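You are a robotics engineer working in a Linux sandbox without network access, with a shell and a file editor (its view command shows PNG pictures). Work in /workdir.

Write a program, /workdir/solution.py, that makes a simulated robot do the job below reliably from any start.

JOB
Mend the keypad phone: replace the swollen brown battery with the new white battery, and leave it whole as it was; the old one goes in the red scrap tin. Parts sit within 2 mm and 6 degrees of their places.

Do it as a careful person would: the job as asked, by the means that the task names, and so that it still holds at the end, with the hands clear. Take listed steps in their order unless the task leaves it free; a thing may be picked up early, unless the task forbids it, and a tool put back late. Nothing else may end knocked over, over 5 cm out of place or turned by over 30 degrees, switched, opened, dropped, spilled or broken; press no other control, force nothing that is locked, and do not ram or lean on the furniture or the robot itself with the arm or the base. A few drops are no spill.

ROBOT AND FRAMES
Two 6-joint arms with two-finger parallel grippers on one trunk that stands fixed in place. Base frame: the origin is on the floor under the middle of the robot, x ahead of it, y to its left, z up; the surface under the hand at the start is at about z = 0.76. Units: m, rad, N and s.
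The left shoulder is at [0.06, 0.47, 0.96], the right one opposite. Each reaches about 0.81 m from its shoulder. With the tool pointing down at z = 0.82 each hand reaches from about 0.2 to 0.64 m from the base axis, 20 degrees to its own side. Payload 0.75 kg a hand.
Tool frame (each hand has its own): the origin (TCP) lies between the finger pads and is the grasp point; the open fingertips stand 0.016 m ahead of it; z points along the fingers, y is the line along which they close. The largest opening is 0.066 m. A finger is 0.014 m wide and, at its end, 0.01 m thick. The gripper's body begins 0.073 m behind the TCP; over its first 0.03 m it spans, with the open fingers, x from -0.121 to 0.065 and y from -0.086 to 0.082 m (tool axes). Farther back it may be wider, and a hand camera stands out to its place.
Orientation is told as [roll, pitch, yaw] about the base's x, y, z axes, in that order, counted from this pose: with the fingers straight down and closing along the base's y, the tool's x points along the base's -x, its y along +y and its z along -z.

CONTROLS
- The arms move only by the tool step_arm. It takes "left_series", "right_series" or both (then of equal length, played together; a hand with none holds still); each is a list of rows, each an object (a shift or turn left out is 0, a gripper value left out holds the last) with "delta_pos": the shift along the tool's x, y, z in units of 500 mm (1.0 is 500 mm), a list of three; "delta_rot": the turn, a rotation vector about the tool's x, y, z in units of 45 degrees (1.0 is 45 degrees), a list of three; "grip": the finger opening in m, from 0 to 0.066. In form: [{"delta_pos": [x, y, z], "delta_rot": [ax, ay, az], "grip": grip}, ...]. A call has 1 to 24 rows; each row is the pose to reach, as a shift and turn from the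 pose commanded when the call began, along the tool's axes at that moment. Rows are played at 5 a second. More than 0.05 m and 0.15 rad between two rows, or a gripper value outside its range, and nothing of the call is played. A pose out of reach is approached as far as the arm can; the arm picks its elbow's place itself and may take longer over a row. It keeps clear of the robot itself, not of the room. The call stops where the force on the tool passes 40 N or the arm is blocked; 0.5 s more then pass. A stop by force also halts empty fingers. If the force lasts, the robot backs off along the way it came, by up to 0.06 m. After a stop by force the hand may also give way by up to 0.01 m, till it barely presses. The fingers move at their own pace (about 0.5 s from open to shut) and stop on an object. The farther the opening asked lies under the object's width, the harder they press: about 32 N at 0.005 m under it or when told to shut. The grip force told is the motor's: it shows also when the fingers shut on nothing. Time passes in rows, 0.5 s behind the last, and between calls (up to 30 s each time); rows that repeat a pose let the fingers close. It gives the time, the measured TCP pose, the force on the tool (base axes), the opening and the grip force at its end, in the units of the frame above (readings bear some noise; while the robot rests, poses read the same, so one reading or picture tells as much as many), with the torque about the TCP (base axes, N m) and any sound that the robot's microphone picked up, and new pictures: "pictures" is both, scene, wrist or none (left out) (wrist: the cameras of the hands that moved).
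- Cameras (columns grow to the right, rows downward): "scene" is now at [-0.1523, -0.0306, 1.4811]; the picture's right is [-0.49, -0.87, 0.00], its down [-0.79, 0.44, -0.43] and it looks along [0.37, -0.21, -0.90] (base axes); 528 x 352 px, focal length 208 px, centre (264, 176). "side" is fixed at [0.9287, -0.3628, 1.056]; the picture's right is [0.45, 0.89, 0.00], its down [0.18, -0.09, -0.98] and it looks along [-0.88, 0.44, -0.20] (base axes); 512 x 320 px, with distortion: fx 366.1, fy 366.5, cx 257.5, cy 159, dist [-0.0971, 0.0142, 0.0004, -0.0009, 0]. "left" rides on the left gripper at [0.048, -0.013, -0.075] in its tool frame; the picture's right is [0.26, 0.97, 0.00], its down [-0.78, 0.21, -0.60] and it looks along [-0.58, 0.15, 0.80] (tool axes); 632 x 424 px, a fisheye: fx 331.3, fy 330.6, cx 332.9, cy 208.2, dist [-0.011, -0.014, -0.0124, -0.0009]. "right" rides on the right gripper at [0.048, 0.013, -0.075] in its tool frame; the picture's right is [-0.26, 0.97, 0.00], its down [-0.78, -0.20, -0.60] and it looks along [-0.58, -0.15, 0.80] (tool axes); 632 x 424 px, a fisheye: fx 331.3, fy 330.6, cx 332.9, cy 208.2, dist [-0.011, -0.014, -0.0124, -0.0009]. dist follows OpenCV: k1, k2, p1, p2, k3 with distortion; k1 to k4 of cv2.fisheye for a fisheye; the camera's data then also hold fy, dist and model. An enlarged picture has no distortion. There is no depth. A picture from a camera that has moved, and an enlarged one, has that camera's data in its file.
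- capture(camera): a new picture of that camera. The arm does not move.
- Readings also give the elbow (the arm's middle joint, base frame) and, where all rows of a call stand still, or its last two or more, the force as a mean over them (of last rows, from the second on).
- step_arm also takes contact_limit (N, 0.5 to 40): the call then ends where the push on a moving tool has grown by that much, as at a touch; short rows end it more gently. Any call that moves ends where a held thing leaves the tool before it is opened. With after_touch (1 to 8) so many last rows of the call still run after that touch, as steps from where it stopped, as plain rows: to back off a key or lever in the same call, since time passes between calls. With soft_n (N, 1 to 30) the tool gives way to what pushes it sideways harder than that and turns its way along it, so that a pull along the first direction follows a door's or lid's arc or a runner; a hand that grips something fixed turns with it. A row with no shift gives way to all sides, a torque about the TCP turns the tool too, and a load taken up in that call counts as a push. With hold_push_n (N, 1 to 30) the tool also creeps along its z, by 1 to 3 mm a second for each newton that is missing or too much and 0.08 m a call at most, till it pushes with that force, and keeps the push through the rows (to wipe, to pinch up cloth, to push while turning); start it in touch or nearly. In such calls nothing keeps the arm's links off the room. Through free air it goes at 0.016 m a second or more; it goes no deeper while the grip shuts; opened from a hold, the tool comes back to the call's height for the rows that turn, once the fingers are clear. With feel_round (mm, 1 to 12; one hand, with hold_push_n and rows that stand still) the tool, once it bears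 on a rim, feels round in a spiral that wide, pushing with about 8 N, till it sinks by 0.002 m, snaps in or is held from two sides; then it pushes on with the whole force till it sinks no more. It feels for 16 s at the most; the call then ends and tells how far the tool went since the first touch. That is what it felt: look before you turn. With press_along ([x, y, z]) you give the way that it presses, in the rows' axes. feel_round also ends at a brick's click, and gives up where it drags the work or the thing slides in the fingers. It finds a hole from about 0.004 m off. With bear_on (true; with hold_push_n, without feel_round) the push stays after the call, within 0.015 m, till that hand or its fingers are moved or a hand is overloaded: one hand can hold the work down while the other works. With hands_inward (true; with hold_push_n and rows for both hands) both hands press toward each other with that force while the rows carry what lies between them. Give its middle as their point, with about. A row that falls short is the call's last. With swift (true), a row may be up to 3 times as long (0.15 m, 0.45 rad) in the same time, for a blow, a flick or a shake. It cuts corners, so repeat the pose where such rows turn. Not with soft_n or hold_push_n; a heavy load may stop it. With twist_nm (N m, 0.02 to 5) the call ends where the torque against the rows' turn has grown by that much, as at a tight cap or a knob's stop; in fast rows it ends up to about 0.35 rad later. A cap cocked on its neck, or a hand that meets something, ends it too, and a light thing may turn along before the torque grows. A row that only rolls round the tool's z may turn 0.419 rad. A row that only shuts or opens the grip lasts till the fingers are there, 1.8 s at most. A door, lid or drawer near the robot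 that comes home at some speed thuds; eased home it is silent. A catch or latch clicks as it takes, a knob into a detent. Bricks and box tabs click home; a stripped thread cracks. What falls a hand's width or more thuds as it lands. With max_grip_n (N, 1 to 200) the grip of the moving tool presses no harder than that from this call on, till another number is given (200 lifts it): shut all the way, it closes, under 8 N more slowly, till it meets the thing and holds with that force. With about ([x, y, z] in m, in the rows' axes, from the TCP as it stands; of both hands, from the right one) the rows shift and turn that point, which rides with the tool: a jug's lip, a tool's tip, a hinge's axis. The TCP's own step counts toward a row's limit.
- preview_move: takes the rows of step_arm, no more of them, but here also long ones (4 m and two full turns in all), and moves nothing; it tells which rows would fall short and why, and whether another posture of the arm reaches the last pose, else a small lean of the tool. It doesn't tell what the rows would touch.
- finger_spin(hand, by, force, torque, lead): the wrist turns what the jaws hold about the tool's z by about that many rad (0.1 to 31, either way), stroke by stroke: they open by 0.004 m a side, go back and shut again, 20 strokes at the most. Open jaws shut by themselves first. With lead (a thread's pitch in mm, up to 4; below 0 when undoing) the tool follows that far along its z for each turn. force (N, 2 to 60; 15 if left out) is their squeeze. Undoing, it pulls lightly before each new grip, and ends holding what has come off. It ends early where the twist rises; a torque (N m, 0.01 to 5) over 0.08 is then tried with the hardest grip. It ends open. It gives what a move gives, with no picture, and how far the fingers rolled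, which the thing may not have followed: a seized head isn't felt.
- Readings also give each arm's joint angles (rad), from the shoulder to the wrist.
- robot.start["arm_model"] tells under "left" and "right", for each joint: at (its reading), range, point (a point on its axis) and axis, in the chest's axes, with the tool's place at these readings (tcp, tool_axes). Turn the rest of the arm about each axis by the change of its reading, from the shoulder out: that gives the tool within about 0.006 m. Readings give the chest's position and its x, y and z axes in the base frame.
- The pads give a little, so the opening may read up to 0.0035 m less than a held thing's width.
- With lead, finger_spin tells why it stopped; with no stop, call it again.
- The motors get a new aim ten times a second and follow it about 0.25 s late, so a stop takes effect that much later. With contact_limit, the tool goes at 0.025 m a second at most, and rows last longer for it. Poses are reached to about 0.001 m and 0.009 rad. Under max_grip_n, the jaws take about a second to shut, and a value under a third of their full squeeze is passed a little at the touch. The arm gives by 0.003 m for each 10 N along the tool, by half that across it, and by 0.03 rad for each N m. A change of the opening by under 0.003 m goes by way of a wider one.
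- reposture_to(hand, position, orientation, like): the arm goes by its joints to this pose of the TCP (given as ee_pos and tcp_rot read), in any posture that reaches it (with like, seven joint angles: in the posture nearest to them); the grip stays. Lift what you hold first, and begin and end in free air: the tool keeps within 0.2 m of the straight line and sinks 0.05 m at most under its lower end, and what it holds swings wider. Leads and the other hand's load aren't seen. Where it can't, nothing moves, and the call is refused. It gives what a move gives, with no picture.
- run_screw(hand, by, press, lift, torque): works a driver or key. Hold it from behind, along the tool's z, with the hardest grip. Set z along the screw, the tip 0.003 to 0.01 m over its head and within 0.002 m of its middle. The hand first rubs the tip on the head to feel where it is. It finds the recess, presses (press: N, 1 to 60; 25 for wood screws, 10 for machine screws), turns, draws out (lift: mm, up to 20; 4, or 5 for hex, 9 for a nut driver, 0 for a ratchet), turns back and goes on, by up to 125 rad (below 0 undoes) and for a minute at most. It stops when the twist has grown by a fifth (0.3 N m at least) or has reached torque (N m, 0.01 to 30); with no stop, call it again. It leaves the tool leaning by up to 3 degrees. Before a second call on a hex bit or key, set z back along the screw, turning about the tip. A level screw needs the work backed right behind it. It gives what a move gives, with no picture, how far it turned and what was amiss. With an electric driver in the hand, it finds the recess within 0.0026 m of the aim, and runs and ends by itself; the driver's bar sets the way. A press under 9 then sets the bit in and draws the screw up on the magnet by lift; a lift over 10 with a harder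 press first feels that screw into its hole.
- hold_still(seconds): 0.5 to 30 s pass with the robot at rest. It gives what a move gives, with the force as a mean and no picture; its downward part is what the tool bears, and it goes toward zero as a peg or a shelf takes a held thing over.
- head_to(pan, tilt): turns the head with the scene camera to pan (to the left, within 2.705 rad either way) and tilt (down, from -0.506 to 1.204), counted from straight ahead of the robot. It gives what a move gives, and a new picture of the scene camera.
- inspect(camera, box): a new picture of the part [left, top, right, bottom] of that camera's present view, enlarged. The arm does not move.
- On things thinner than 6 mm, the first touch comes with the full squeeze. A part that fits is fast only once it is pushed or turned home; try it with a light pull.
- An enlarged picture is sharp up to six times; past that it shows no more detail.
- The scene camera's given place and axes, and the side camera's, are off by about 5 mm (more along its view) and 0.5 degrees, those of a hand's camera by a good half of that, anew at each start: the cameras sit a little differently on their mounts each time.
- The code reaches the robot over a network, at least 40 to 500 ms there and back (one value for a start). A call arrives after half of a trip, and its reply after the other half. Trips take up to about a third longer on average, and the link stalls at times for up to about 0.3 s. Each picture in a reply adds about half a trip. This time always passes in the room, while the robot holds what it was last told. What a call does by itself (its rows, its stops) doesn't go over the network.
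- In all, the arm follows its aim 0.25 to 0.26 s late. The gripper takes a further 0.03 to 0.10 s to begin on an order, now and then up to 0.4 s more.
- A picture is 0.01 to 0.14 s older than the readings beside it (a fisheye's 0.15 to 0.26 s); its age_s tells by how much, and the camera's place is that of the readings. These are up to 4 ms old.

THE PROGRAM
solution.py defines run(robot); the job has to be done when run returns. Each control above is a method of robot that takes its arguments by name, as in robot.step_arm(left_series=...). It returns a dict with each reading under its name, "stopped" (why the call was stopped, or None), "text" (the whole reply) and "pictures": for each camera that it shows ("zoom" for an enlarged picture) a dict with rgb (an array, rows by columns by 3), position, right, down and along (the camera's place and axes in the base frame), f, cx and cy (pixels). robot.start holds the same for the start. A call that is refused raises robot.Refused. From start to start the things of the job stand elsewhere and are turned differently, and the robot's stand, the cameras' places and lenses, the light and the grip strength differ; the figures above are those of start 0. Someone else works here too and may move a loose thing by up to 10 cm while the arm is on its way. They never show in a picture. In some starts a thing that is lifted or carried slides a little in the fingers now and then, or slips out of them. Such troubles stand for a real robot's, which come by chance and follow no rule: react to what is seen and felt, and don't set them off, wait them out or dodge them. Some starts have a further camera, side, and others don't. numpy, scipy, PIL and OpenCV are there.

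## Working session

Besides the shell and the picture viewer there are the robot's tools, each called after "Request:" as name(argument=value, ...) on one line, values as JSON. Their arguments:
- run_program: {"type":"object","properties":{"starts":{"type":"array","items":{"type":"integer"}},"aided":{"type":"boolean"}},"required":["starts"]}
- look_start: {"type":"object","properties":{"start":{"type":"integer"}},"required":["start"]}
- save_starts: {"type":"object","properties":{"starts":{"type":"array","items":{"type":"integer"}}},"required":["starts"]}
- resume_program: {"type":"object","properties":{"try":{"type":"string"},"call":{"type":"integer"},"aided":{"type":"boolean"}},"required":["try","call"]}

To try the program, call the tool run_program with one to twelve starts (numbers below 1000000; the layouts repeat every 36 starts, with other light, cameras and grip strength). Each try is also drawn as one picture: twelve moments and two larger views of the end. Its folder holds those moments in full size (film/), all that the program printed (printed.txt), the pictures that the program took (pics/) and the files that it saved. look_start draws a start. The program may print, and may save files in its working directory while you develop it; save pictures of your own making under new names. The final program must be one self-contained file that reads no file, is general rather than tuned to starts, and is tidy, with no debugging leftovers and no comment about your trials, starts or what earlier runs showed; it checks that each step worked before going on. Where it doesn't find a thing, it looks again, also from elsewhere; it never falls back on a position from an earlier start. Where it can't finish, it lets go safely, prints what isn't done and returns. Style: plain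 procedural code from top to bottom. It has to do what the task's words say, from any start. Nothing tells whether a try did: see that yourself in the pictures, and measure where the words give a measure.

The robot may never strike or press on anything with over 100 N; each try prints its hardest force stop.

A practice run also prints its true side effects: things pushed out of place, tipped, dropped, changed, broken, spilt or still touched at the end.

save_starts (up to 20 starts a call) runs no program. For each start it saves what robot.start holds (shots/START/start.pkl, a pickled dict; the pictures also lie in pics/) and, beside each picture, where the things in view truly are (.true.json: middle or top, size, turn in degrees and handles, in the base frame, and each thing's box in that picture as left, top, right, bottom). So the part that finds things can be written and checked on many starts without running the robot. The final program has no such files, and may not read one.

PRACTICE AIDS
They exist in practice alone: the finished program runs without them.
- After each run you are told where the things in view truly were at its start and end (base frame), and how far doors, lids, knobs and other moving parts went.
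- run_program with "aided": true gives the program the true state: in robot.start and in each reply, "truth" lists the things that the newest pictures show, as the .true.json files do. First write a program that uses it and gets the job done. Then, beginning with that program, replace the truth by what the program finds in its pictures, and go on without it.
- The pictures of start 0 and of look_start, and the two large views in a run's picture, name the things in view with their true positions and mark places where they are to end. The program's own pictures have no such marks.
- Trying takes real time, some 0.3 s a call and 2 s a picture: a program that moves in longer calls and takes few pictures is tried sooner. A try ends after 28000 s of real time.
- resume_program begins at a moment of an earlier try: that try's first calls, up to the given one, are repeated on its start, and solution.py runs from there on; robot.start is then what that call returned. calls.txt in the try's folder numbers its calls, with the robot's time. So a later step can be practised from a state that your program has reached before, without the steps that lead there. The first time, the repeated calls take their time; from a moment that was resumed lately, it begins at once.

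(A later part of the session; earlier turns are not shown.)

View /workdir/pics/m.png

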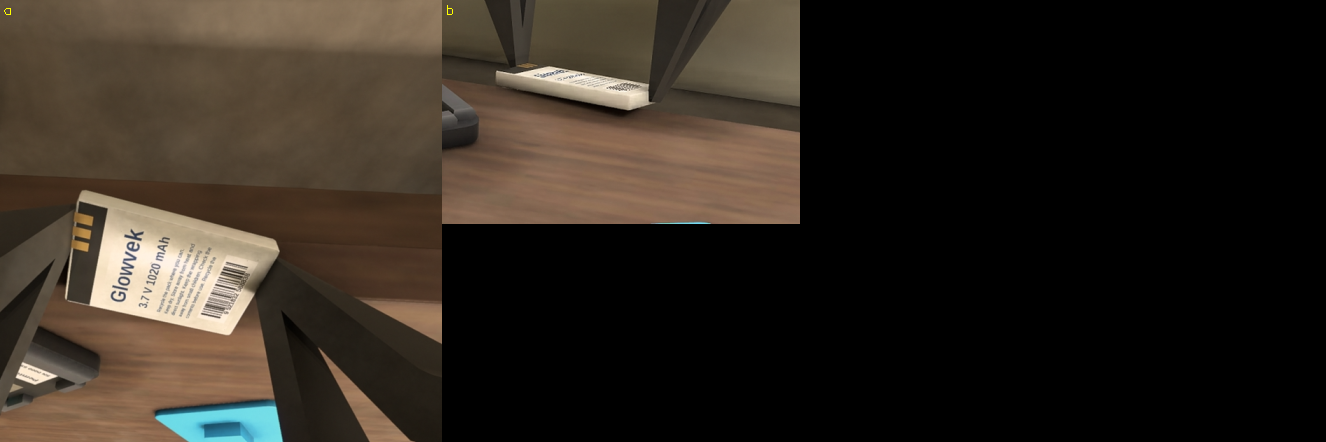

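```bash
cd /workdir && wc -l a_*.py && cat a_things.py && cat a_find.py
```

```text
  240 a_arm.py
  396 a_do.py
  152 a_find.py
  245 a_plan.py
  295 a_see.py
  163 a_things.py
 1491 total


# ---------------------------------------------------------------- the things
# A thing's frame lies in the middle of its top, x along its length: the phone's at its cover, toward its head,
# a battery's toward its contacts. Drawings are in mm. A colour is brightness, green over red and green over blue.

# How the colour steps at an edge, and the colours of patches as against the bare table.
BRIGHT, GREENER, GREYER = np.array([1.0, 0, 0]), np.array([0, 0.5, 0]), np.array([0, 1.5, -1.0])
TEAL, GREY, PALE, RED = (0.45, 0.57, -0.08), (-0.13, 0.09, -0.06), (0.05, 0.1, -0.08), (0.07, -0.42, 0)
WHITE, BEIGE, BLACK, GOLD = (0.9, 0.11, -0.07), (0.65, 0.08, 0.03), (-0.25, 0.1, -0.07), (0.6, 0, 0.12)
BLUE = (0.55, 0.52, -0.19)
DULL, REDDISH, TEALISH, BLUISH, GREENISH = range(5)


def lines(ends, kind, step=1.5):
    """Points along straight edges, each with its direction and the colour step from its right to its left."""
    rows = []
    for a, b in np.array(ends, float):
        length = np.linalg.norm(b - a)
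        n = int(length / step) + 1
        rows += [[*(a + (b - a) * (k + 0.5) / n) / 1000, *(b - a) / length, *kind] for k in range(n)]
    return np.array(rows)


def oblong(x0, x1, y0, y1, z):
    c = [(x0, y0, z), (x1, y0, z), (x1, y1, z), (x0, y1, z)]
    return [(c[k], c[(k + 1) % 4]) for k in range(4)]


def outline(x0, x1, width, radius, top, bottom, bevel, kind, eye):
    """The silhouette of a rounded slab as the eye sees it."""
    E = []
    for k, (a, b) in enumerate(oblong(x0 + radius, x1 - radius, radius - width / 2, width / 2 - radius, top)):
        angles = (k - 1 + np.linspace(0, 1, 5 if radius > 2 else 2)) * np.pi / 2
        arc = [np.add(b, radius * np.array([np.cos(t), np.sin(t), 0])) for t in angles]
        E += [lines([(arc[0] + np.subtract(a, b), arc[0])], kind, 2), lines(list(zip(arc, arc[1:])), kind, 3)]
    E = np.vstack(E)
    out = np.cross(E[:, 3:6], [0, 0, 1])
    ray = eye - E[:, :3]
    facing = (ray * out).sum(1)
    slope = np.arctan2(np.abs(facing), ray[:, 2])
    E[:, :3] -= out * (bevel / 1000 * (1 - np.cos(slope)))[:, None]
    inset = bevel * (1 - np.sin(slope))
    E[:, 2] = np.where(facing > 0, bottom + inset, top - inset) / 1000
    return E


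def cover_edges(eye):
    return outline(-39.35, 39.35, 50, 5.8, 0, -8.8, 0.7, GREENER, eye)


def tin_edges(eye):
    return outline(-60, 60, 90, 8, 0, -28, 1, -GREENER, eye)


def battery_edges(eye):
    """A battery's rim, its black band and its contacts."""
    top = lines(oblong(-26.3, 26.3, -16.7, 16.7, -0.1), BRIGHT, 2)
    ray = eye - top[:, :3]
    over_side = (np.cross(top[:, 3:6], [0, 0, 1]) * ray).sum(1) > 0.2 * ray[:, 2]
    rim = np.vstack([outline(-26.6, 26.6, 34, 0.8, 0, -5, 0.2, BRIGHT, eye), top[over_side]])
    E = [rim[(rim[:, 0] < 0.019) | (rim[:, 2] < -0.002)], lines([((18.8, -16, 0), (18.8, 16, 0))], BRIGHT)]
    for y in (-4, -8, -12):
        a, _, b, c = oblong(21.8, 25.6, y - 1.35, y + 1.35, 0)
        E.append(lines([a, b, c], BRIGHT, 1))
    return np.vstack(E)


def face_edges(eye):
    """Those of a battery's edges that show when it lies in the bay."""
    E = battery_edges(eye)
    return E[E[:, 2] > -0.002]


def head_edges(eye):
    """The rim of the phone's head, and its speaker's slots."""
    rim = outline(-39.3, 76.55, 50, 7.6, 0, -14.3, 2.1, GREYER, eye)
    slots = [lines(oblong(44.85, 51.9, y - 0.65, y + 0.65, 0), BRIGHT, 2.5) for y in range(-9, 10, 3)]
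    return np.vstack([rim[rim[:, 0] > 0.046]] + slots)


def whole_edges(eye):
    cover, seam = cover_edges(eye), lines([((39.1, -17, -0.3), (39.1, 17, -0.3))], GREENER, 2)
    return np.vstack([cover[cover[:, 0] < 0.035], seam, head_edges(eye)])


def open_edges(eye):
    """The open phone's head, body, contacts and the walls of its bay."""
    body = outline(-39.3, 76.55, 50, 7.6, -6.9, -14.3, 1.7, GREYER, eye)
    contacts = [lines(oblong(26.5, 29.4, y - 1.15, y + 1.15, -4.15)[:3], BRIGHT) for y in (-4, -8, -12)]
    walls = [((-29.3, -17, -4.1), (-29.3, 17, -4.1)), ((26.4, 17, -4.1), (26.4, -1, -4.1))]
    for a, b in ((-27.5, -16.4), (12.5, 25)):
        walls += [((a, 18.35, -4.1), (b, 18.35, -4.1)), ((b, -18.35, -4.1), (a, -18.35, -4.1))]
    return np.vstack([head_edges(eye), body[body[:, 0] < 0.034], *contacts, lines(walls, BRIGHT)])


def empty_edges(eye):
    labels = oblong(-23.45, -3.4, -14, 14, -8) + oblong(4.45, 20.5, -13, 13, -8)
    return np.vstack([open_edges(eye), lines(labels, BRIGHT, 2.3)])


def loaded_edges(eye):
    return np.vstack([open_edges(eye), face_edges(eye - BAY[:3, 3]) + np.r_[BAY[:3, 3], [0] * 6]])


def battery_looks(colour, x=0, top=0, bottom=5):
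    """Like all looks, patches in the order of painting: their bounds in x, y and depth, and their colour."""
    return [(x - 26.5, x + 26.5, -17, 17, top, bottom, colour),
            (x + 19, x + 26, -16.6, 16.6, top, top, BLACK),
            (x + 22, x + 26.5, -13, -3, top, top, GOLD),
            (x - 21, x - 14.4, -10.3, 10.3, top, top, (0.55, 0.1, -0.07))]


BODY = [(-39.3, 76.7, -25, 25, 7, 16, GREY), (-37, -29, -19, 19, 4, 4, PALE),
        (26, 35, -22, 22, 4, 4, PALE), (26, 29.4, -13, -3, 4, 4, GOLD)]
HEAD = [(39.3, 76.7, -25, 25, 0, 7, GREY), (44.4, 51.4, -9.6, 9.6, 0, 0, (0.25, 0.1, -0.07))]
LABELS = [(-23.5, -3.4, -14, 14, 8, 8, WHITE), (4.5, 20.5, -13, 13, 8, 8, (0.6, 0.08, -0.04))]

# A thing's box holds its least and most x, half its width and its height. It is gripped at one of its grips (the
# first by choice), so deep and so hard; a loose one also elsewhere. Its mark is a place along it, a tint, and the
# least of that tint that shows there. The weight evens out the scores of the phone's forms.
COVER = dict(name='cover', box=(-0.0393, 0.0393, 0.025, 0.0085), grips=[0], depth=0.0065, squeeze=20, loose=True,
             edges=cover_edges, looks=[(-39.3, 39.3, -25, 25, 0, 8, TEAL)], hues=[TEALISH])
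NEW = dict(name='new battery', box=(-0.0265, 0.0265, 0.017, 0.0053), grips=[0], depth=0.0043, squeeze=15, loose=True,
           edges=battery_edges, looks=battery_looks(WHITE), hues=[DULL], mark=(0.002, [0.04, 0, -1], 0.028))
OLD = dict(NEW, name='old battery', looks=battery_looks(BEIGE), mark=(0.002, [-0.04, 0, 1], -0.028))
TIN = dict(name='tin', box=(-0.06, 0.06, 0.045, 0.028), loose=False,
           edges=tin_edges, looks=[(-60, 60, -45, 45, 0, 18, RED)], hues=[REDDISH])
REST = dict(name='rest', box=(-0.043, 0.043, 0.035, 0.003), looks=[(-43, 43, -35, 35, 0, 3, BLUE)], hues=[BLUISH])
EMPTY = dict(name='phone', box=(-0.0393, 0.0767, 0.025, 0.016), grips=[0.048, 0.015], depth=0.012, squeeze=30,
             loose=False, edges=empty_edges, looks=BODY + LABELS + HEAD, hues=[DULL], mark=(0.06, [0, 1, 0], 0.045),
             weight=1.06)
WITH_OLD = dict(EMPTY, edges=loaded_edges, looks=BODY + battery_looks(BEIGE, -1.2, 3, 3) + HEAD, weight=1)
WITH_NEW = dict(WITH_OLD, looks=BODY + battery_looks(WHITE, -1.2, 3, 3) + HEAD)
WHOLE = dict(EMPTY, edges=whole_edges, looks=BODY + HEAD + COVER['looks'], hues=[DULL, TEALISH], weight=0.78)

BAY = frame([-0.0012, 0, -0.0032])  # the battery's place in the phone
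ON_HEAD = np.array([0.055, 0, 0])   # where the phone can be held down
BLOCK = (0.0205, 0.011)             # half the length and width of the block in the middle of the flat battery rest
BENCH = frame([0.42, 0, TABLE])     # the middle of what both hands reach


def corners(thing, margin=0):
    x0, x1, y, depth = thing['box']
    return np.array([[a, b, c] for a in (x0 - margin, x1 + margin) for b in (-y - margin, y + margin)
                     for c in (0, -depth)])


def footprint(thing):
    x0, x1, y, _ = thing['box']
    return np.array([[a, b, 0] for a in np.linspace(x0, x1, 7) for b in np.linspace(-y, y, 4)])


def on_table(thing, T):
    """The pose of a thing that lies flat on the table under T."""
    return level(heading(T), [*T[:2, 3], TABLE + thing['box'][3]])


def lies_on(phone, thing, T):
    """Whether a thing at T reaches over the phone."""
    x0, x1, y, _ = WHOLE['box']
    P = apply(inv(phone) @ T, footprint(thing))
    return np.any((P[:, 0] > x0) & (P[:, 0] < x1) & (np.abs(P[:, 1]) < y))


# ---------------------------------------------------------------- looking with a hand

def find_camera(robot, hand):
    """Finds where the hand's camera really sits, from its view of the open fingertips, till it has had a clear one."""
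    if hand['sighted'] > 0.9:
        return
    ends = []
    for side in (-1, 1):
        a, b = (TIP_IN_VIEW * 1000 + [x, side * (hand['opening'] * 500 - 0.1), 0] for x in (5, -5))
        c = a + [0, side * 1.7, 0]
        pairs = (c + [2.4, side * 5.1, -12], c), (a, b), (b, b + [-5.4, side * 1.45, -15])
        ends += [pair[::side] for pair in pairs]
    E = lines(ends, GREYER - BRIGHT, 1.0)
    pic = hand_picture(robot, hand, apply(hand['pose'], E[:, :3] * [2, 1.25, 1]))
    pic['free'] = unhidden(pic, [])
    shift = best_shifts(pic, lambda eye: E, hand['pose'], 0.007, 0.007)[0]
    tool, share = fit(pic, lambda eye: E, hand['pose'], (0.003, 0.002), shift)
    log('eye', hand['name'], mm(inv(hand['pose']) @ tool), share)  #D
    if share > hand['sighted']:
        hand['eye'], hand['sighted'] = inv(tool) @ pic['place'], share


def span(thing, hold):
    """The width of a thing between the fingers."""
    x0, x1, y, _ = thing['box']
    return x1 - x0 if abs(hold[0, 1]) > 0.7 else 2 * y


def has_hold(hand, thing):
    return abs(hand['opening'] + 0.001 - span(thing, hand['hold'])) < 0.0035


def peer(robot, hand, P=np.zeros((0, 3))):
    """The hand's picture of the points P. It also notes how the load sits in the fingers, and masks the load out."""
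    if not hand['load']:
        return hand_picture(robot, hand, P)
    thing, T = hand['load'], hand['pose'] @ hand['held']
    pic = hand_picture(robot, hand, np.vstack([P, apply(T, corners(thing, 0.006))]))
    found, share = follow(pic, thing, T, (0.003, 0.03), 0.012)
    if share < 0.45 or not has_hold(hand, thing):
        raise Setback(f"the {thing['name']} does not sit in the fingers as it should")
    hand['held'] = inv(hand['pose']) @ found
    if not near(hand['held'], inv(hand['hold']), 0.02, 0.22):
        raise Setback(f"the {thing['name']} has slid too far in the fingers")
    return without(pic, thing, found, 0.0006)


def look(robot, hand, thing, guess, rough=False):
    """The thing's pose as the hand's camera sees it."""
    pic = peer(robot, hand, apply(guess, corners(thing, 0.03 if rough else 0.008)))
    T, share = make_out(pic, thing, guess) if rough else follow(pic, thing, guess, (0.0015, 0.008), 0.025)
    if share < (0.62 if rough else 0.5):
        SOUGHT.append((thing['name'], guess))
        raise Setback(f"the {thing['name']} is not where it was")
    PLACES[thing['name']] = T
    return T


def sits(robot, hand, phone, body, part, place, slack):
    """Whether a part has its place on the phone, each told by its edges. The hand goes where it sees the head, too."""
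    hold = hand['hold']
    move(robot, hand, phone @ frame([0.03 if hold[0, 0] > 0 else 0, 0, HOVER]) @ hold, 0.012, WIDE)
    pic = peer(robot, hand, apply(phone, corners(WHOLE, 0.008)))
    phone, share = track(pic, body, phone, (0.0015, 0.008))
    found, part_share = track(pic, part, phone @ place, (0.0015, 0.03))
    log('   sits', mm(inv(phone @ place) @ found), share, part_share)  #D
    # Blur makes a bright part look larger, and so nearer: a miss along the line of sight counts half.
    miss, ray = gap(phone @ place, found), found[:3, 3] - pic['place'][:3, 3]
    miss[:3] -= 0.5 * ray * (ray @ miss[:3]) / (ray @ ray)
    return share > 0.55 and part_share > 0.7 and near(frame(miss[:3], turn(miss[3:])), np.eye(4), slack, 30 * slack)


# ---------------------------------------------------------------- finding things on the bench

def park(robot, hand):
    """Draws the hand back and takes it out of the scene camera's view."""
    if hand['parked']:
        return
    rest = frame([0.30, 0.36 * hand['side'], TABLE + 0.22], DOWN)
    back = (TABLE + 0.08 - hand['pose'][2, 3]) / -hand['pose'][2, 2]
    if back > 0.005:
        move(robot, hand, hand['pose'] @ frame([0, 0, -back]), 0.015)
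    move(robot, hand, rest, 0.04, WIDE)
    note(robot.reposture_to(hand=hand['name'], position=rest[:3, 3].tolist(), orientation=[0, 0, 0],
                            like=np.insert(joints_for(hand, rest), 2, 0).tolist()))
    hand.update(aim=between(rest, hand['pose'], 0.5), parked=True)
    find_camera(robot, hand)


def pictures(robot, view, T):
    """The view of the bench and, as more are asked for, a closer one around T and each hand's, which count less."""
    yield view
    yield scene_picture(robot, T, 0.34, 0.4)
    for hand in HANDS.values():
        half = np.array([[x, y * hand['side'], 0] for x in (-0.2, 0.2) for y in (-0.08, 0.3)])
        move(robot, hand, frame([0.27, 0.1 * hand['side'], TABLE + 0.27], DOWN), 0.04)
        pic = hand_picture(robot, hand, apply(BENCH, half))
        park(robot, hand)
        yield dict(pic, weight=0.85)


def find(robot, view, forms, sure):
    """Which of its forms a thing has, and its pose on the table. In doubt it looks again, also from elsewhere,
    and then favours the place where a hand saw it last and shuns those where one has sought it in vain."""
    name, matches = forms[0]['name'], []
    last = PLACES.get(name, BENCH)
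    for pic in pictures(robot, view, last):
        for T, reach in [(last, 0.055), (BENCH, 0.28)] + [(last, 0.13)] * (pic is not view):
            matches += [(*spy(pic, form, on_table(form, T), reach), form) for form in forms]
        score, T, form = max(matches, key=lambda match: match[0])
        if score > sure:
            return form, T
    matches = [(score + 0.15 * (name in PLACES and near(T, on_table(form, last), 0.06)), T, form)
               for score, T, form in matches]
    matches = [(score - 0.08 * sum(sought == name and near(T, place, 0.035) for sought, place in SOUGHT), T, form)
               for score, T, form in matches if score > 0.75 * sure]
    if not matches:
        raise Setback(f'the {name} is not to be seen')
    _, T, form = max(matches, key=lambda match: match[0])
    return form, T


def survey(robot):
    """The view of the whole bench. It also finds the tin."""
    view = scene_picture(robot, BENCH, 0.46, 0.64)
    VIEWS.append((len(LOG) - 1, dict(PLACES)))  #D
    PLACES['tin'] = find(robot, view, [TIN], 0.4)[1]
    return view


def find_part(robot, view, thing):
    """The pose of the cover or of a battery. Near where a hand saw it last, it is taken to be turned as it was then."""
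    T = find(robot, view, [thing], 0.7)[1]
    last = PLACES.get(thing['name'], T)
    return frame(T[:3, 3], last[:3, :3]) if near(T, last, 0.06) else turned_like(T, last)


def is_scrapped(view):
    """Whether the old battery's beige, a third of its face or more, shows inside the tin's rim."""
    C = overhead(view, PLACES['tin'], 0.1, 0.002)[0][31:70, 24:77]
    return np.sum((hues(C) == DULL) & (C[..., 2] > 0)) > 150


def find_in_bay(battery, phone):
    """A battery that the scene shows over the bay, loose unless it lies in it, and its pose as a hand saw it turned."""
    T = phone @ BAY
    last = PLACES.get(battery['name'], T)
    if near(T, last, 0.045):
        T = frame(T[:3, 3], last[:3, :3])
    return dict(battery, loose=not near(T, phone @ BAY, 0.005, 0.3)), T
```

```bash
cd /workdir && cat a_plan.py
```

```text
# ---------------------------------------------------------------- room and reach

def hand_balls(T, opening):
    """The hand at a pose, or at each of many, as balls (x, y, z, radius), the fingers' fourteen first."""
    y = opening / 2
    finger = [(0, y + 0.003, 0.009, 0.007), (0.003, y + 0.006, 0, 0.009), (0.002, y + 0.011, -0.014, 0.015)]
    finger += [(x, y + 0.016, z, 0.016) for x in (-0.014, 0.015) for z in (-0.034, -0.052)]
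    body = [(0, y, -0.085, 0.023) for y in np.linspace(-0.064, 0.064, 7)]
    body += [(-0.028, 0, -0.092, 0.02), (0.025, 0, -0.092, 0.02)]
    for y in (-0.013, 0.013):
        body += [(0.048, y, -0.082, 0.015), (-0.103, y, -0.111, 0.021), (-0.08, y, -0.121, 0.021),
                 (-0.055, y, -0.122, 0.021)]
    wrist = [(-0.008, 0, -0.115, 0.04), (-0.008, 0, -0.15, 0.04), (0, 0, -0.195, 0.038)]
    B = np.vstack([finger, np.multiply(finger, [1, -1, 1, 1]), body, wrist])
    return np.insert(apply(T, B[:, :3]), 3, B[:, 3], axis=-1)


def arm_balls(hand, T, opening):
    elbow, wrist = forward(hand, joints_for(hand, T))[2][2:4]
    return np.vstack([hand_balls(T, opening), np.linspace([*elbow, 0.036], [*wrist, 0.036], 7)])


def clearance(A, B):
    return (np.linalg.norm(A[:, None, :3] - B[:, :3], axis=2) - A[:, None, 3] - B[:, 3]).min()


def lack(value, ample, least):
    """A cost: zero for an ample value, rising to one at the least that will do, and unfit below that."""
    short = np.maximum(0, (ample - value) / (ample - least))
    return short ** 2 + UNFIT * (short > 1)


def strain(hand, T, opening):
    """How ill a pose, or each of many, suits the arm: by its joints and its room to the table, tin and trunk."""
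    q, B = joints_for(hand, T), hand_balls(T, opening)
    P, radius = B[..., :3], B[..., 3]
    in_tin = apply(inv(PLACES['tin']), P)
    outside = np.abs(in_tin[..., :2]) - TIN['box'][1:3] + 0.0015
    to_wall = np.linalg.norm(np.maximum(outside, 0), axis=-1) + np.minimum(outside.max(-1), 0)
    to_trunk = np.linalg.norm(np.maximum(P[..., ::2] - [0.17, 0.83], 0), axis=-1)
    return (lack(q[..., 2], 1.2, 0.55) + lack(q[..., 4], 0.6, 0.3) + lack(leeway(hand, q), 0.3, 0.1)
            + lack((P[..., 2] - radius)[..., 14:].min(-1) - TABLE, 0.055, 0.035)
            + lack((np.hypot(to_wall, np.maximum(in_tin[..., 2], 0)) - radius).min(-1), 0.012, -0.012)
            + lack((to_trunk - radius).min(-1), 0.04, 0.005))


def hold_strain(hand, thing, T, hold):
    opening = span(thing, hold) + SLACK
    return np.maximum(strain(hand, T @ hold, opening), strain(hand, raised(T @ hold, HOVER), opening))


def carry_strain(hand, thing, T, goals, hold):
    """The strain at each goal and on the level way there from T, on which no joint may go the long way round."""
    way = [level(heading(T) + u * swing(T, goals), T[:3, 3] + u * (goals[..., :3, 3] - T[:3, 3]))
           for u in np.linspace(0, 1, 4)]
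    way = raised(np.array(way), 0.04) @ hold
    stride = np.abs(np.diff(joints_for(hand, way), axis=0)).max((0, -1))
    midway = strain(hand, way[1:3], span(thing, hold)).max(0)
    return np.maximum(hold_strain(hand, thing, goals, hold), midway) + lack(-stride, -0.5, -2)


def failures(hand, hold):
    """The cost of trying once more what has gone wrong."""
    return 0.05 * len(hand['failed']) + 0.12 * sum(near(hold, other, 0.012, 0.2) for other in hand['failed']) ** 2


def cells(P):
    """Where points lie in the bench's overhead picture."""
    return np.clip(np.round((P[..., :2] - BENCH[:2, 3] + 0.3) / 0.003), 0, 200).astype(np.int32)


def at(chart, P):
    """What a chart of the bench holds at these points."""
    c = cells(P)
    return chart[c[..., 1], c[..., 0]]


def room_on_bench(view, thing, T, margin, is_free):
    """A chart of the distance to the nearest thing, with the place of a thing at T counted as free or as taken."""
    C, shown = overhead(view, BENCH, 0.3, 0.003)
    free = (shown & bare(C)).astype(np.uint8)
    if T is not None:
        cv2.fillConvexPoly(free, cv2.convexHull(cells(apply(T, corners(thing, margin)))), int(is_free))
    return cv2.distanceTransform(free, cv2.DIST_L2, 3) * 0.003


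def free_spots(view, thing, T):
    """Poses for a thing that now lies at T, on bare table with room for the fingers, and the cost of each."""
    if thing['name'] == 'phone':
        room = room_on_bench(view, thing, T, 0.012, True)
    else:
        room = room_on_bench(view, WHOLE, PLACES.get('home'), 0.004, False)
    grid = np.meshgrid(np.arange(0.275, 0.56, 0.015), np.arange(-0.21, 0.22, 0.015), YAWS)
    x, y, yaw = (v.ravel() for v in grid)
    spots = level(heading(T) + yaw, np.c_[x, y, 0 * x + TABLE + thing['box'][3]])
    fingers = [[thing['grips'][0], side * (thing['box'][2] + 0.012), 0] for side in (-1, 1)]
    cost = lack(at(room, apply(spots, np.vstack([footprint(thing), fingers]))).min(1), 0.03, 0.008)
    cost = cost + 2 * np.hypot(x - T[0, 3], y - T[1, 3]) + 0.1 * (1 - np.cos(yaw))
    best = np.argsort(cost)[:4000]
    return spots[best], cost[best]


# ---------------------------------------------------------------- plans

def tips_at(p, R):
    """The tool's pose with the fingertips at p, turned by R from straight down."""
    return frame(p, R @ DOWN) @ frame(-TIP)


def touching(p, R):
    """Likewise, with the lowest corner of the shut fingertips at p."""
    return tips_at(p, R) @ frame(np.tanh(10 * (R @ DOWN)[2]) * [0.007, 0.005, 0])


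def holds(thing):
    """The ways to hold a thing by its sides, as the tool's poses in its frame, each after its cost."""
    ways = []
    for k, x in enumerate(thing['grips']):
        for flip in (0, np.pi):
            for pitch in (-0.6, -0.45, -0.3, -0.15, 0, 0.15, 0.3, 0.45):
                cost = 2 * k + pitch ** 2
                if flip:
                    cost += 0.15
                elif thing is COVER:
                    cost += lack(pitch, 0.1, -0.2)  # the camera has to see the phone's head past the cover
                tips = [x, 0, 0.007 * abs(np.sin(pitch)) - thing['depth']]
                ways.append((cost, tips_at(tips, turn([0, 0, flip]) @ turn([0, pitch, 0]))))
    return ways


def ways_to_hold(thing, poses):
    """The hands and holds that suit a thing at one of these poses, the best first, each after its cost."""
    ways = [(cost + failures(hand, hold) + hold_strain(hand, thing, poses, hold).min(), hand, hold)
            for hand in HANDS.values() for cost, hold in holds(thing)]
    return sorted((way for way in ways if way[0] < UNFIT), key=lambda way: way[0])


def best_way(thing, T):
    ways = ways_to_hold(thing, T)
    if not ways:
        raise Setback('no hand reaches there')
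    return ways[0][1:]


def ways_to_take(view, thing, T, anywhere):
    """The ways to hold a thing at T, by the fingers' room beside its middle or, if anywhere will do, near its ends."""
    C = overhead(view, raised(BENCH, T[2, 3] - TABLE), 0.3, 0.003)[0]
    on_rest = cv2.blur((hues(C) == BLUISH) * 1.0, (3, 3)) > 0.1
    rest = spy(view, REST, on_table(REST, T), 0.1)[1]

    def crowding(P):
        on_block = (np.abs(apply(inv(rest), P)[:, :2]) < BLOCK).all(1)
        return np.where(at(on_rest, P), 2 * on_block, at(~bare(C), P)).mean()

    length = thing['box'][1] - thing['box'][0]
    sites = [(0, np.eye(4))]
    if anywhere:
        sites += [(0.6, frame([u * length, 0, 0])) for u in (-0.3, 0.3)]
    if anywhere and length + SLACK < WIDE:
        sites.append((0.6, level(np.pi / 2)))
    ways = []
    for extra, site in sites:
        finger = np.array([[thing['grips'][0] + x, span(thing, site) / 2 + y, 0]
                           for x in (-0.006, 0, 0.006) for y in (0.008, 0.012, 0.016)])
        extra += 2.5 * max(crowding(apply(T @ site, finger * [1, side, 1])) for side in (-1, 1))
        ways += [(cost + extra + failures(hand, site @ hold) - failures(hand, hold), hand, site @ hold)
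                 for cost, hand, hold in ways_to_hold(thing, T @ site)]
    return sorted(ways, key=lambda way: way[0])


def plan_opening(phones, costs):
    """The cost, the best of these poses of the phone, a hand and hold for its cover, a hand and pose for its head."""
    leans = np.array([touching(ON_HEAD, turn(lean * np.array([-np.sin(way), np.cos(way), 0])) @ turn([0, 0, way + yaw]))
                      for way in np.radians(np.arange(-90, 91, 15))
                      for lean in np.radians([12, 24, 36]) for yaw in np.radians([-45, 0, 45])])
    pinning = {name: np.array([0.5 * strain(hand, phones @ lean, 0) + failures(hand, lean) for lean in leans])
               for name, hand in HANDS.items()}
    plans = [(UNFIT,)]
    for cost, hold in holds(COVER):
        swept = np.vstack([hand_balls(raised(hold, u * HOVER), span(COVER, hold) + SLACK) for u in (0, 0.5, 1)])
        crowding = lack(np.array([clearance(swept, hand_balls(lean, 0)) for lean in leans]), 0.035, 0.015)
        for worker, holder in ((HANDS['left'], HANDS['right']), (HANDS['right'], HANDS['left'])):
            working = costs + cost + failures(worker, hold) + hold_strain(worker, COVER, phones, hold)
            total = working + pinning[holder['name']] + crowding[:, None]
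            j, k = np.unravel_index(total.argmin(), total.shape)
            worker_balls = arm_balls(worker, raised(phones[k] @ hold, 0.02), WIDE)
            if clearance(worker_balls, arm_balls(holder, phones[k] @ leans[j], 0)) > 0.012:
                plans.append((total.min(), phones[k], worker, hold, holder, leans[j]))
    return min(plans, key=lambda plan: plan[0])


def plan_shift(view, phone):
    """The cost, and a hand, hold and spot to move the phone to where both hands can work on it."""
    spots, costs = free_spots(view, WHOLE, phone)
    plans = [(UNFIT,)]
    for cost, hand, hold in ways_to_hold(WHOLE, phone)[:3]:
        moving = costs + 0.5 * (cost + carry_strain(hand, WHOLE, phone, spots, hold))
        easy = np.argsort(moving + 4 * np.abs(spots[:, 1, 3]))[:400]
        total, *plan = plan_opening(spots[easy], moving[easy])
        if plan:
            plans.append((total, hand, hold, plan[0]))
    return min(plans, key=lambda plan: plan[0])


def plan_stop(view, thing, T, ways, goals):
    """The cost, and a hand, hold and free spot to lay a thing down so that it can be taken from there to a goal."""
    spots, costs = free_spots(view, thing, T)
    onward = np.full(len(spots), 5.0)
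    for cost, hand, hold in ways_to_hold(thing, goals)[:4]:
        goal = goals[hold_strain(hand, thing, goals, hold).argmin()]
        onward = np.minimum(onward, cost + carry_strain(hand, thing, goal, spots, hold))
    plans = [(UNFIT / 2, None, None, None)]
    for cost, hand, hold in ways[:6]:
        total = cost + costs + onward + 0.5 * carry_strain(hand, thing, T, spots, hold)
        plans.append((total.min(), hand, hold, spots[total.argmin()]))
    return min(plans, key=lambda plan: plan[0])


def plan_carry(view, thing, T, goals, direct=True):
    """A hand and hold to take a thing, a spot to lay it down, and its goal: None where it must stop at the spot."""
    by_spot, *stop = plan_stop(view, thing, T, ways_to_take(view, thing, T, thing['loose']), goals)
    ways = ways_to_take(view, thing, T, False) if direct else []
    costs = np.array([cost + carry_strain(hand, thing, T, goals, hold) for cost, hand, hold in ways])
    log('   plan', thing['name'], 'stop', by_spot, *[stop[0]['name'], hd(stop[1]), mm(stop[2])[[0, 1, 5]]] if stop[0] else [], *[f"direct {costs.min():.2f} {w[1]['name']} {hd(w[2])}" for w in ways[costs.min(1).argmin():][:1]] if ways else [])  #D
    if ways and costs.min() < by_spot + 0.4:
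        j, k = np.unravel_index(costs.argmin(), costs.shape)
        _, hand, hold = ways[j]
        spot = plan_stop(view, thing, goals[k], [ways[j]], goals)[3]
        return hand, hold, T if spot is None else spot, goals[k]
    if not stop[0]:
        raise Setback(f"the {thing['name']} is out of reach")
    return *stop, None


def plan_drag(view, thing, T):
    """A hand, hold and goal to slide a thing a little way over bare table."""
    hand, hold = best_way(thing, T)
    room = room_on_bench(view, thing, T, 0.004, True)
    shifts = 0.05 * level(YAWS)[:, :3, 0]
    goals = np.array([frame(shift) @ on_table(thing, T) for shift in shifts])
    swept = np.hstack([apply(goals, footprint(thing)) - u * shifts[:, None] for u in (0, 0.4)])
    costs = 10 * np.exp(-at(room, swept) / 0.008).mean(1) + hold_strain(hand, thing, goals, hold)
    return hand, hold, goals[costs.argmin()]
```

```bash
cd /workdir && cat a_do.py
```

```text
# ---------------------------------------------------------------- handling things

def tool_for(hand, T, place, height=0):
    """The tool's pose that puts the load, or the empty tool, at this height over a place given in the frame T."""
    return T @ raised(place, height) @ inv(hand['held'])


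def come_over(robot, hand, thing, T, hold, place=np.eye(4), grip=WIDE):
    """Brings the empty hand over a place on a thing, and gives the thing's pose as that hand sees it."""
    hand['hold'] = hold
    move(robot, hand, raised(T @ place @ hold, HOVER), 0.035, grip)
    find_camera(robot, hand)
    found = look(robot, hand, thing, T, rough=True)
    hand['offset'] = frame(np.clip(found[:3, 3] - T[:3, 3], [-0.02, -0.02, -0.008], [0.02, 0.02, 0.008]))
    return found


def close_in(robot, hand, thing, T, place, stages, grip=None):
    """Lowers the hand toward a place on a thing, and looks again after each stage: a height, or several in a row."""
    for heights in stages:
        goals = np.array([tool_for(hand, T, place, height) for height in np.atleast_1d(heights)])
        if leeway(hand, joints_for(hand, goals)).min() < 0:
            raise Setback(f"the {thing['name']} is too far off for the {hand['name']} arm")
        move(robot, hand, goals, 0.006, grip, learn=True)
        if not near(hand['pose'], goals[-1], 0.013):
            raise Setback(f"the {hand['name']} hand is held up over the {thing['name']}")
        T = look(robot, hand, thing, T)
        log('   close', hand['name'], heights, gap(tool_for(hand, T, place, np.atleast_1d(heights)[-1]) @ frame(TIP), hand['pose'] @ frame(TIP)) * [1000, 1000, 1000, 57, 57, 57])  #D
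    return T


def take(robot, hand, thing, spot, base, T, place=np.eye(4)):
    """Grips a thing that has this place on a base at T, or is that base. Gives up where the fingers are blocked."""
    hold, short = hand['hold'], 0
    for stages in [[0.028, 0.014, 0]] + [[(0.016, 0)]] * 5:
        T = close_in(robot, hand, base, T, place @ hold, stages, span(thing, hold) + SLACK)
        miss = gap(T @ place @ hold @ frame(TIP), hand['pose'] @ frame(TIP))
        short = short + miss[2] if miss[2] > 0.0011 else 0
        if (abs(miss[2]) < 0.0011 and np.hypot(*miss[:2]) < 0.0025) or short > 0.0075:
            break
    if abs(miss[2]) > min(0.0045, thing['depth'] - 0.0018):
        raise Setback(f"the fingers do not get down to the {thing['name']}")
    set_grip(robot, hand, span(thing, hold) - 0.012, max_grip_n=thing['squeeze'])
    if not has_hold(hand, thing):
        raise Setback(f"the fingers missed the {thing['name']}")
    hand.update(load=thing, held=inv(hold), spot=spot)
    return T


def check_load(robot, hand):
    """Looks at what was lifted, and makes sure that the phone has not come along with its cover."""
    if hand['load'] is not COVER:
        peer(robot, hand)
        return
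    pic = peer(robot, hand, apply(hand['pose'] @ hand['held'], corners(WHOLE)))
    if track(pic, head_edges, hand['pose'] @ hand['held'], (0.002, 0.02))[1] > 0.8:
        hand['spot'] = None
        raise Setback('the phone hangs on its cover')


def lift(robot, hand):
    move(robot, hand, raised(hand['pose'], 0.02), 0.003)
    check_load(robot, hand)


def pick_up(robot, hand, thing, T, hold, spot):
    found = come_over(robot, hand, thing, T, hold)
    turned = frame(T[:3, 3], found[:3, :3])
    if abs(swing(T, found)) > 0.4 or (not near(T, found, 1, 0.15) and hold_strain(hand, thing, turned, hold) > UNFIT):
        raise Setback(f"the {thing['name']} lies otherwise than it seemed")
    if thing['loose']:
        MISSED.append(thing)
    take(robot, hand, thing, spot, thing, found)
    MISSED.clear()
    lift(robot, hand)


def height_over_table(hand, tool):
    """How high the load's lowest corner is with the tool at this pose."""
    return apply(tool @ hand['held'], corners(hand['load']))[:, 2].min() - TABLE - hand['offset'][2, 3]


def carry(robot, hand, goal):
    """Takes the load over its goal, low but clear of the phone and the tin."""
    ends = hand['pose'], goal @ hand['hold']
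    way = apply(inv(hand['offset'] @ PLACES['tin']), np.linspace(*((end @ hand['held'])[:3, 3] for end in ends), 30))
    to_tin = np.linalg.norm(np.maximum(np.abs(way[:, :2]) - TIN['box'][1:3], 0), axis=1).min()
    height = 0.042 if to_tin < np.linalg.norm(corners(hand['load']), axis=1).max() + 0.012 else 0.028
    move(robot, hand, [raised(end, height - height_over_table(hand, end)) for end in ends], 0.02)


def release(robot, hand):
    thing = hand['load']
    PLACES[thing['name']] = hand['pose'] @ hand['held']
    hand.update(load=None, held=np.eye(4))
    set_grip(robot, hand, span(thing, hand['hold']) + SLACK)


def lower(robot, hand):
    """Lowers the load till the soft arm is held up by what bears it, eases off and lets go."""
    landed = raised(hand['pose'], -height_over_table(hand, hand['pose']))
    try:
        for depth in (0.008, 0.014, 0.02):
            move(robot, hand, raised(landed, -depth), 0.004)
            log('   lag', depth, 1000 * (hand['pose'][2, 3] - landed[2, 3] + depth), LOG[-1][2][hand['name'] + '_contact_force'])  #D
            if hand['pose'][2, 3] - landed[2, 3] + depth > 0.006:
                break
        move(robot, hand, hand['pose'])
    finally:
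        release(robot, hand)


def lay_down(robot, hand):
    """Lays the load on its spot or, if the way there has failed before, where it is."""
    spot, hand['spot'] = hand['spot'], None
    if spot is not None:
        carry(robot, hand, hand['offset'] @ spot)
    lower(robot, hand)


def clear_hands(robot):
    """Lays down what a hand still holds, and parks both, an empty one first."""
    for hand in sorted(HANDS.values(), key=lambda hand: hand['load'] is not None):
        if hand['load'] and has_hold(hand, hand['load']):
            lay_down(robot, hand)
        elif hand['load']:
            release(robot, hand)
        park(robot, hand)


def put_aside(robot, view, thing, T, goal):
    """Lays a thing on a free spot from which it can be taken to its goal."""
    clear_hands(robot)
    hand, hold, spot, _ = plan_carry(view, thing, T, goal[None], direct=False)
    pick_up(robot, hand, thing, T, hold, spot)
    lay_down(robot, hand)


def touch(robot, hand, thing, T):
    """Sets the shut fingertips on the middle of a thing. Gives its pose, and the tool's in its frame."""
    tips = touching([0, 0, 0], hand['hold'][:3, :3] @ DOWN)
    set_grip(robot, hand, 0)
    T = close_in(robot, hand, thing, T, tips, [(0.04, 0.026), 0.013])
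    move(robot, hand, T @ tips, 0.004)
    return T, tips


def drag(robot, view, thing):
    """Slides a part that the fingers cannot get round to where they have more room."""
    T = find_part(robot, view, thing)
    hand, hold, goal = plan_drag(view, thing, T)
    log('   plan drag', hand['name'], hd(hold), mm(T), mm(goal))  #D
    found, tips = touch(robot, hand, thing, come_over(robot, hand, thing, T, hold))
    press(robot, hand, found @ tips, 8)
    press(robot, hand, hand['offset'] @ goal @ tips, 8, rows=16)
    PLACES[thing['name']] = goal


def seat(robot, hand, form, phone, place):
    """Lines the load up just over its place on the phone, sets it in and lets go. Each push allows for past drift."""
    carry(robot, hand, phone @ place)
    peer(robot, hand)
    pushes, drift = 0, np.zeros(3)
    for k in range(14):
        phone = close_in(robot, hand, form, phone, place, [(CLEAR + 0.014, CLEAR)])
        miss = gap(phone @ raised(place, CLEAR), hand['pose'] @ hand['held'])
        if np.hypot(*miss[:2]) < 0.0012 + 0.0002 * k and abs(miss[2]) < 0.002 and pushes < 6:
            allowance = np.clip(0.5 * drift, -0.003, 0.003)
            move(robot, hand, frame(-allowance) @ tool_for(hand, phone, place, -0.0015), 0.0025)
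            phone = look(robot, hand, form, phone)
            log('   seated', mm(inv(phone @ place) @ hand['pose'] @ hand['held']))  #D
            if 'snap' in HEARD[-1] or near(hand['pose'] @ hand['held'], phone @ place, 0.0025, 0.05):
                release(robot, hand)
                return
            pushes, drift = pushes + 1, drift + gap(phone @ place, hand['pose'] @ hand['held'])[:3]
    raise Setback(f"the {hand['load']['name']} does not go into its place")


def install(robot, view, thing, T, form, phone, place):
    """Takes a loose part to its place on the phone or, if it cannot go there at once, to a spot from which it can."""
    hand, hold, spot, goal = plan_carry(view, thing, T, (phone @ place)[None], direct=not lies_on(phone, thing, T))
    if goal is None:
        pick_up(robot, hand, thing, T, hold, spot)
        lay_down(robot, hand)
    else:
        # The part will hide some of the phone, so the empty hand sights it first.
        phone = come_over(robot, hand, form, phone, hold, place)
        pick_up(robot, hand, thing, T, hold, spot)
        seat(robot, hand, form, phone, place)


def sight(robot, thing, phone):
    """Brings the best placed hand over the phone. Gives it, and a thing's pose there as it is seen or else expected."""
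    hand, hold = best_way(NEW, phone)
    try:
        return hand, come_over(robot, hand, thing, phone, hold)
    except Setback:
        return hand, phone


def is_closed(robot, hand, phone, slack):
    return sits(robot, hand, phone, head_edges, cover_edges, np.eye(4), slack)


# ---------------------------------------------------------------- the job
# A step is called with a fresh view of the bench. It does the next piece of work, or tells that none is left.

def pull_cover(robot, view, T, worker, hold, holder, lean):
    """One hand holds the phone down by its head while the other pulls the cover off."""
    spot = plan_stop(view, COVER, T, [(0, worker, hold)], T[None])[3]
    log('   worker', worker['name'], hd(hold), 'holder', mm(lean @ frame(R=DOWN))[3:], 'spot', spot is not None and mm(spot)[[0, 1, 5]])  #D
    pinned = come_over(robot, holder, WHOLE, T, lean)
    pinned = close_in(robot, holder, WHOLE, pinned, lean, [0.028, 0.013], grip=0)
    move(robot, worker, raised(T @ hold, HOVER) @ frame([0, 0, -0.06]), 0.035)
    found = come_over(robot, worker, WHOLE, T, hold, grip=span(COVER, hold) + SLACK)
    found = take(robot, worker, COVER, spot, WHOLE, found)
    PLACES.setdefault('home', T)
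    pinned = look(robot, holder, WHOLE, pinned)
    move(robot, holder, pinned @ lean, 0.003)
    press(robot, holder, pinned @ lean, 20, rows=6)
    move(robot, worker, found @ frame([0, 0, 0.012]) @ hold, 0.0015)
    move(robot, worker, found @ frame([-0.012, 0, 0.022]) @ hold, 0.004)
    press(robot, holder, pinned @ lean, 0)
    park(robot, holder)
    check_load(robot, worker)
    lay_down(robot, worker)


def unlatch(robot, view, phone):
    """Pulls the cover off or, if that is much easier elsewhere, first moves the phone there."""
    cost, *plan = plan_opening(phone[None], 0)
    shifted, *shift = plan_shift(view, phone) if cost > 0.9 else (UNFIT,)
    log('   plan opening', cost, 'shift', shifted, *[mm(s)[[0, 1, 5]] for s in shift[2:]])  #D
    if shifted + 0.3 < cost:
        hand, hold, spot = shift
        pick_up(robot, hand, WHOLE, phone, hold, spot)
        PLACES.setdefault('home', phone)
        lay_down(robot, hand)
    elif plan:
        pull_cover(robot, view, *plan)
    else:
        raise Setback('the phone is out of reach')


def open_phone(robot, view):
    form, phone = find(robot, view, [WHOLE, WITH_OLD], 0.55)
    if form is WITH_OLD or 'cover' in PLACES or any(hand['failed'] for hand in HANDS.values()):
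        PLACES.setdefault('cover', phone)
        cover = find_part(robot, view, COVER)
        if form is WITH_OLD and not lies_on(phone, COVER, cover):
            return True
        if form is WITH_OLD or not is_closed(robot, *sight(robot, COVER, phone), 0.002):
            put_aside(robot, view, COVER, cover, phone)
            return False
        clear_hands(robot)
    unlatch(robot, view, phone)
    return False


def take_to_tin(robot, view, battery, T):
    """Takes the old battery to the tin or, if it cannot go there at once, to a spot from which it can."""
    tin = PLACES['tin']
    goals = np.vstack([tin @ level(YAWS, [x, 0, -0.0185]) for x in (-0.012, 0, 0.012)])
    hand, hold, spot, goal = plan_carry(view, battery, T, goals)
    if battery['loose'] or battery['name'] in PLACES:
        pick_up(robot, hand, battery, T, hold, spot)
    else:
        # Not yet touched, it is in its bay, and the phone's edges tell its place best.
        phone = come_over(robot, hand, WITH_OLD, T @ inv(BAY), hold, BAY)
        PLACES[battery['name']] = phone @ BAY
        take(robot, hand, battery, spot, WITH_OLD, phone, BAY)
        lift(robot, hand)
    if goal is None:
        lay_down(robot, hand)
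    else:
        carry(robot, hand, hand['offset'] @ goal)
        found = look(robot, hand, TIN, hand['offset'] @ tin, rough=True)
        close_in(robot, hand, TIN, found, inv(tin) @ goal, [0.025])
        lower(robot, hand)


def scrap_loose_battery(robot, view):
    if is_scrapped(view):
        return True
    take_to_tin(robot, view, OLD, find_part(robot, view, OLD))
    return False


def scrap_old_battery(robot, view):
    form, phone = find(robot, view, [WITH_OLD, EMPTY], 0.65)
    if form is EMPTY:
        return scrap_loose_battery(robot, view)
    take_to_tin(robot, view, *find_in_bay(OLD, phone))
    return False


def fit_new_battery(robot, view):
    form, phone = find(robot, view, [EMPTY, WITH_NEW], 0.72)
    battery, in_bay = find_in_bay(NEW, phone)
    if form is WITH_NEW:
        hand, found = sight(robot, dict(WITH_NEW, edges=open_edges), phone)
        if sits(robot, hand, found, open_edges, face_edges, BAY, 0.0016):
            return True
        clear_hands(robot)
    T = find_part(robot, view, NEW)
    if form is WITH_NEW and near(T, in_bay, 0.02):
        put_aside(robot, view, battery, in_bay, phone @ BAY)
    else:
        install(robot, view, NEW, T, EMPTY, phone, BAY)
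    return False


def press_cover(robot, hand, phone):
    """Presses the cover home. Tells whether it has snapped in or, after the hardest press, is quite flush."""
    for force in (10, 17, 24):
        phone, tips = touch(robot, hand, WHOLE, phone)
        press(robot, hand, phone @ tips, force)
        log('   press', force, tip_in(hand, phone), LOG[-1][2][hand['name'] + '_contact_force'])  #D
        move(robot, hand, raised(phone @ tips, 0.025), 0.005)
        sounds = ' '.join(HEARD)
        if sounds.rfind('snap') > sounds.rfind('pop'):
            return is_closed(robot, hand, phone, 0.003)
    return is_closed(robot, hand, phone, 0.0015)


def put_phone_back(robot, view, phone):
    home = PLACES.get('home', phone)
    if near(phone, home, 0.025, 0.25):
        return True
    clear_hands(robot)
    hand, hold, spot, goal = plan_carry(view, WHOLE, phone, home[None])
    pick_up(robot, hand, WHOLE, phone, hold, spot if goal is None else goal)
    lay_down(robot, hand)
    return False


def close_phone(robot, view):
    form, phone = find(robot, view, [WITH_NEW, WHOLE], 0.55)
    cover = find_part(robot, view, COVER)
    if form is WITH_NEW:
        install(robot, view, COVER, cover, WITH_NEW, phone, frame([-0.0009, 0, 0]))  # just short of the head
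        return False
    hand, found = sight(robot, COVER, phone)
    if is_closed(robot, hand, found, 0.003) and press_cover(robot, hand, found):
        return put_phone_back(robot, view, phone)
    clear_hands(robot)
    put_aside(robot, view, COVER, find_part(robot, view, COVER), phone)
    return False


STEPS = [(open_phone, 'taking the cover off'),
         (scrap_old_battery, 'putting the old battery in the tin'),
         (fit_new_battery, 'fitting the new battery'),
         (close_phone, 'leaving the phone closed and in its place'),
         (scrap_loose_battery, 'making sure that the old battery is still in the tin')]


def carry_out(robot, step):
    """Works at a step till it is seen to be done, and tells whether it is."""
    for hand in HANDS.values():
        hand['failed'] = []
    MISSED.clear()
    SOUGHT.clear()
    for _ in range(24):
        log(step.__name__, 'call', len(LOG) - 1)  #D
        try:
            clear_hands(robot)
            view = survey(robot)
            if len(MISSED) > 1:
                drag(robot, view, MISSED.pop())
            elif step(robot, view):
                return True
        except (Setback, robot.Refused) as setback:
            log('SETBACK', setback)  #D
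            print(f'Setback: {setback}')
            for hand in HANDS.values():
                hand['bias'] = np.zeros(6)
                if not hand['parked']:
                    hand['failed'].append(hand['hold'])
    return False


def run(robot):
    set_up(robot)
    left = list(STEPS)
    while left and carry_out(robot, left[0][0]):
        left.pop(0)
    for _ in range(4):
        try:
            clear_hands(robot)
            break
        except (Setback, robot.Refused) as setback:
            print(f'Setback: {setback}')
    print('Not done: ' + ', '.join(words for _, words in left) if left else 'The phone is mended.')
```

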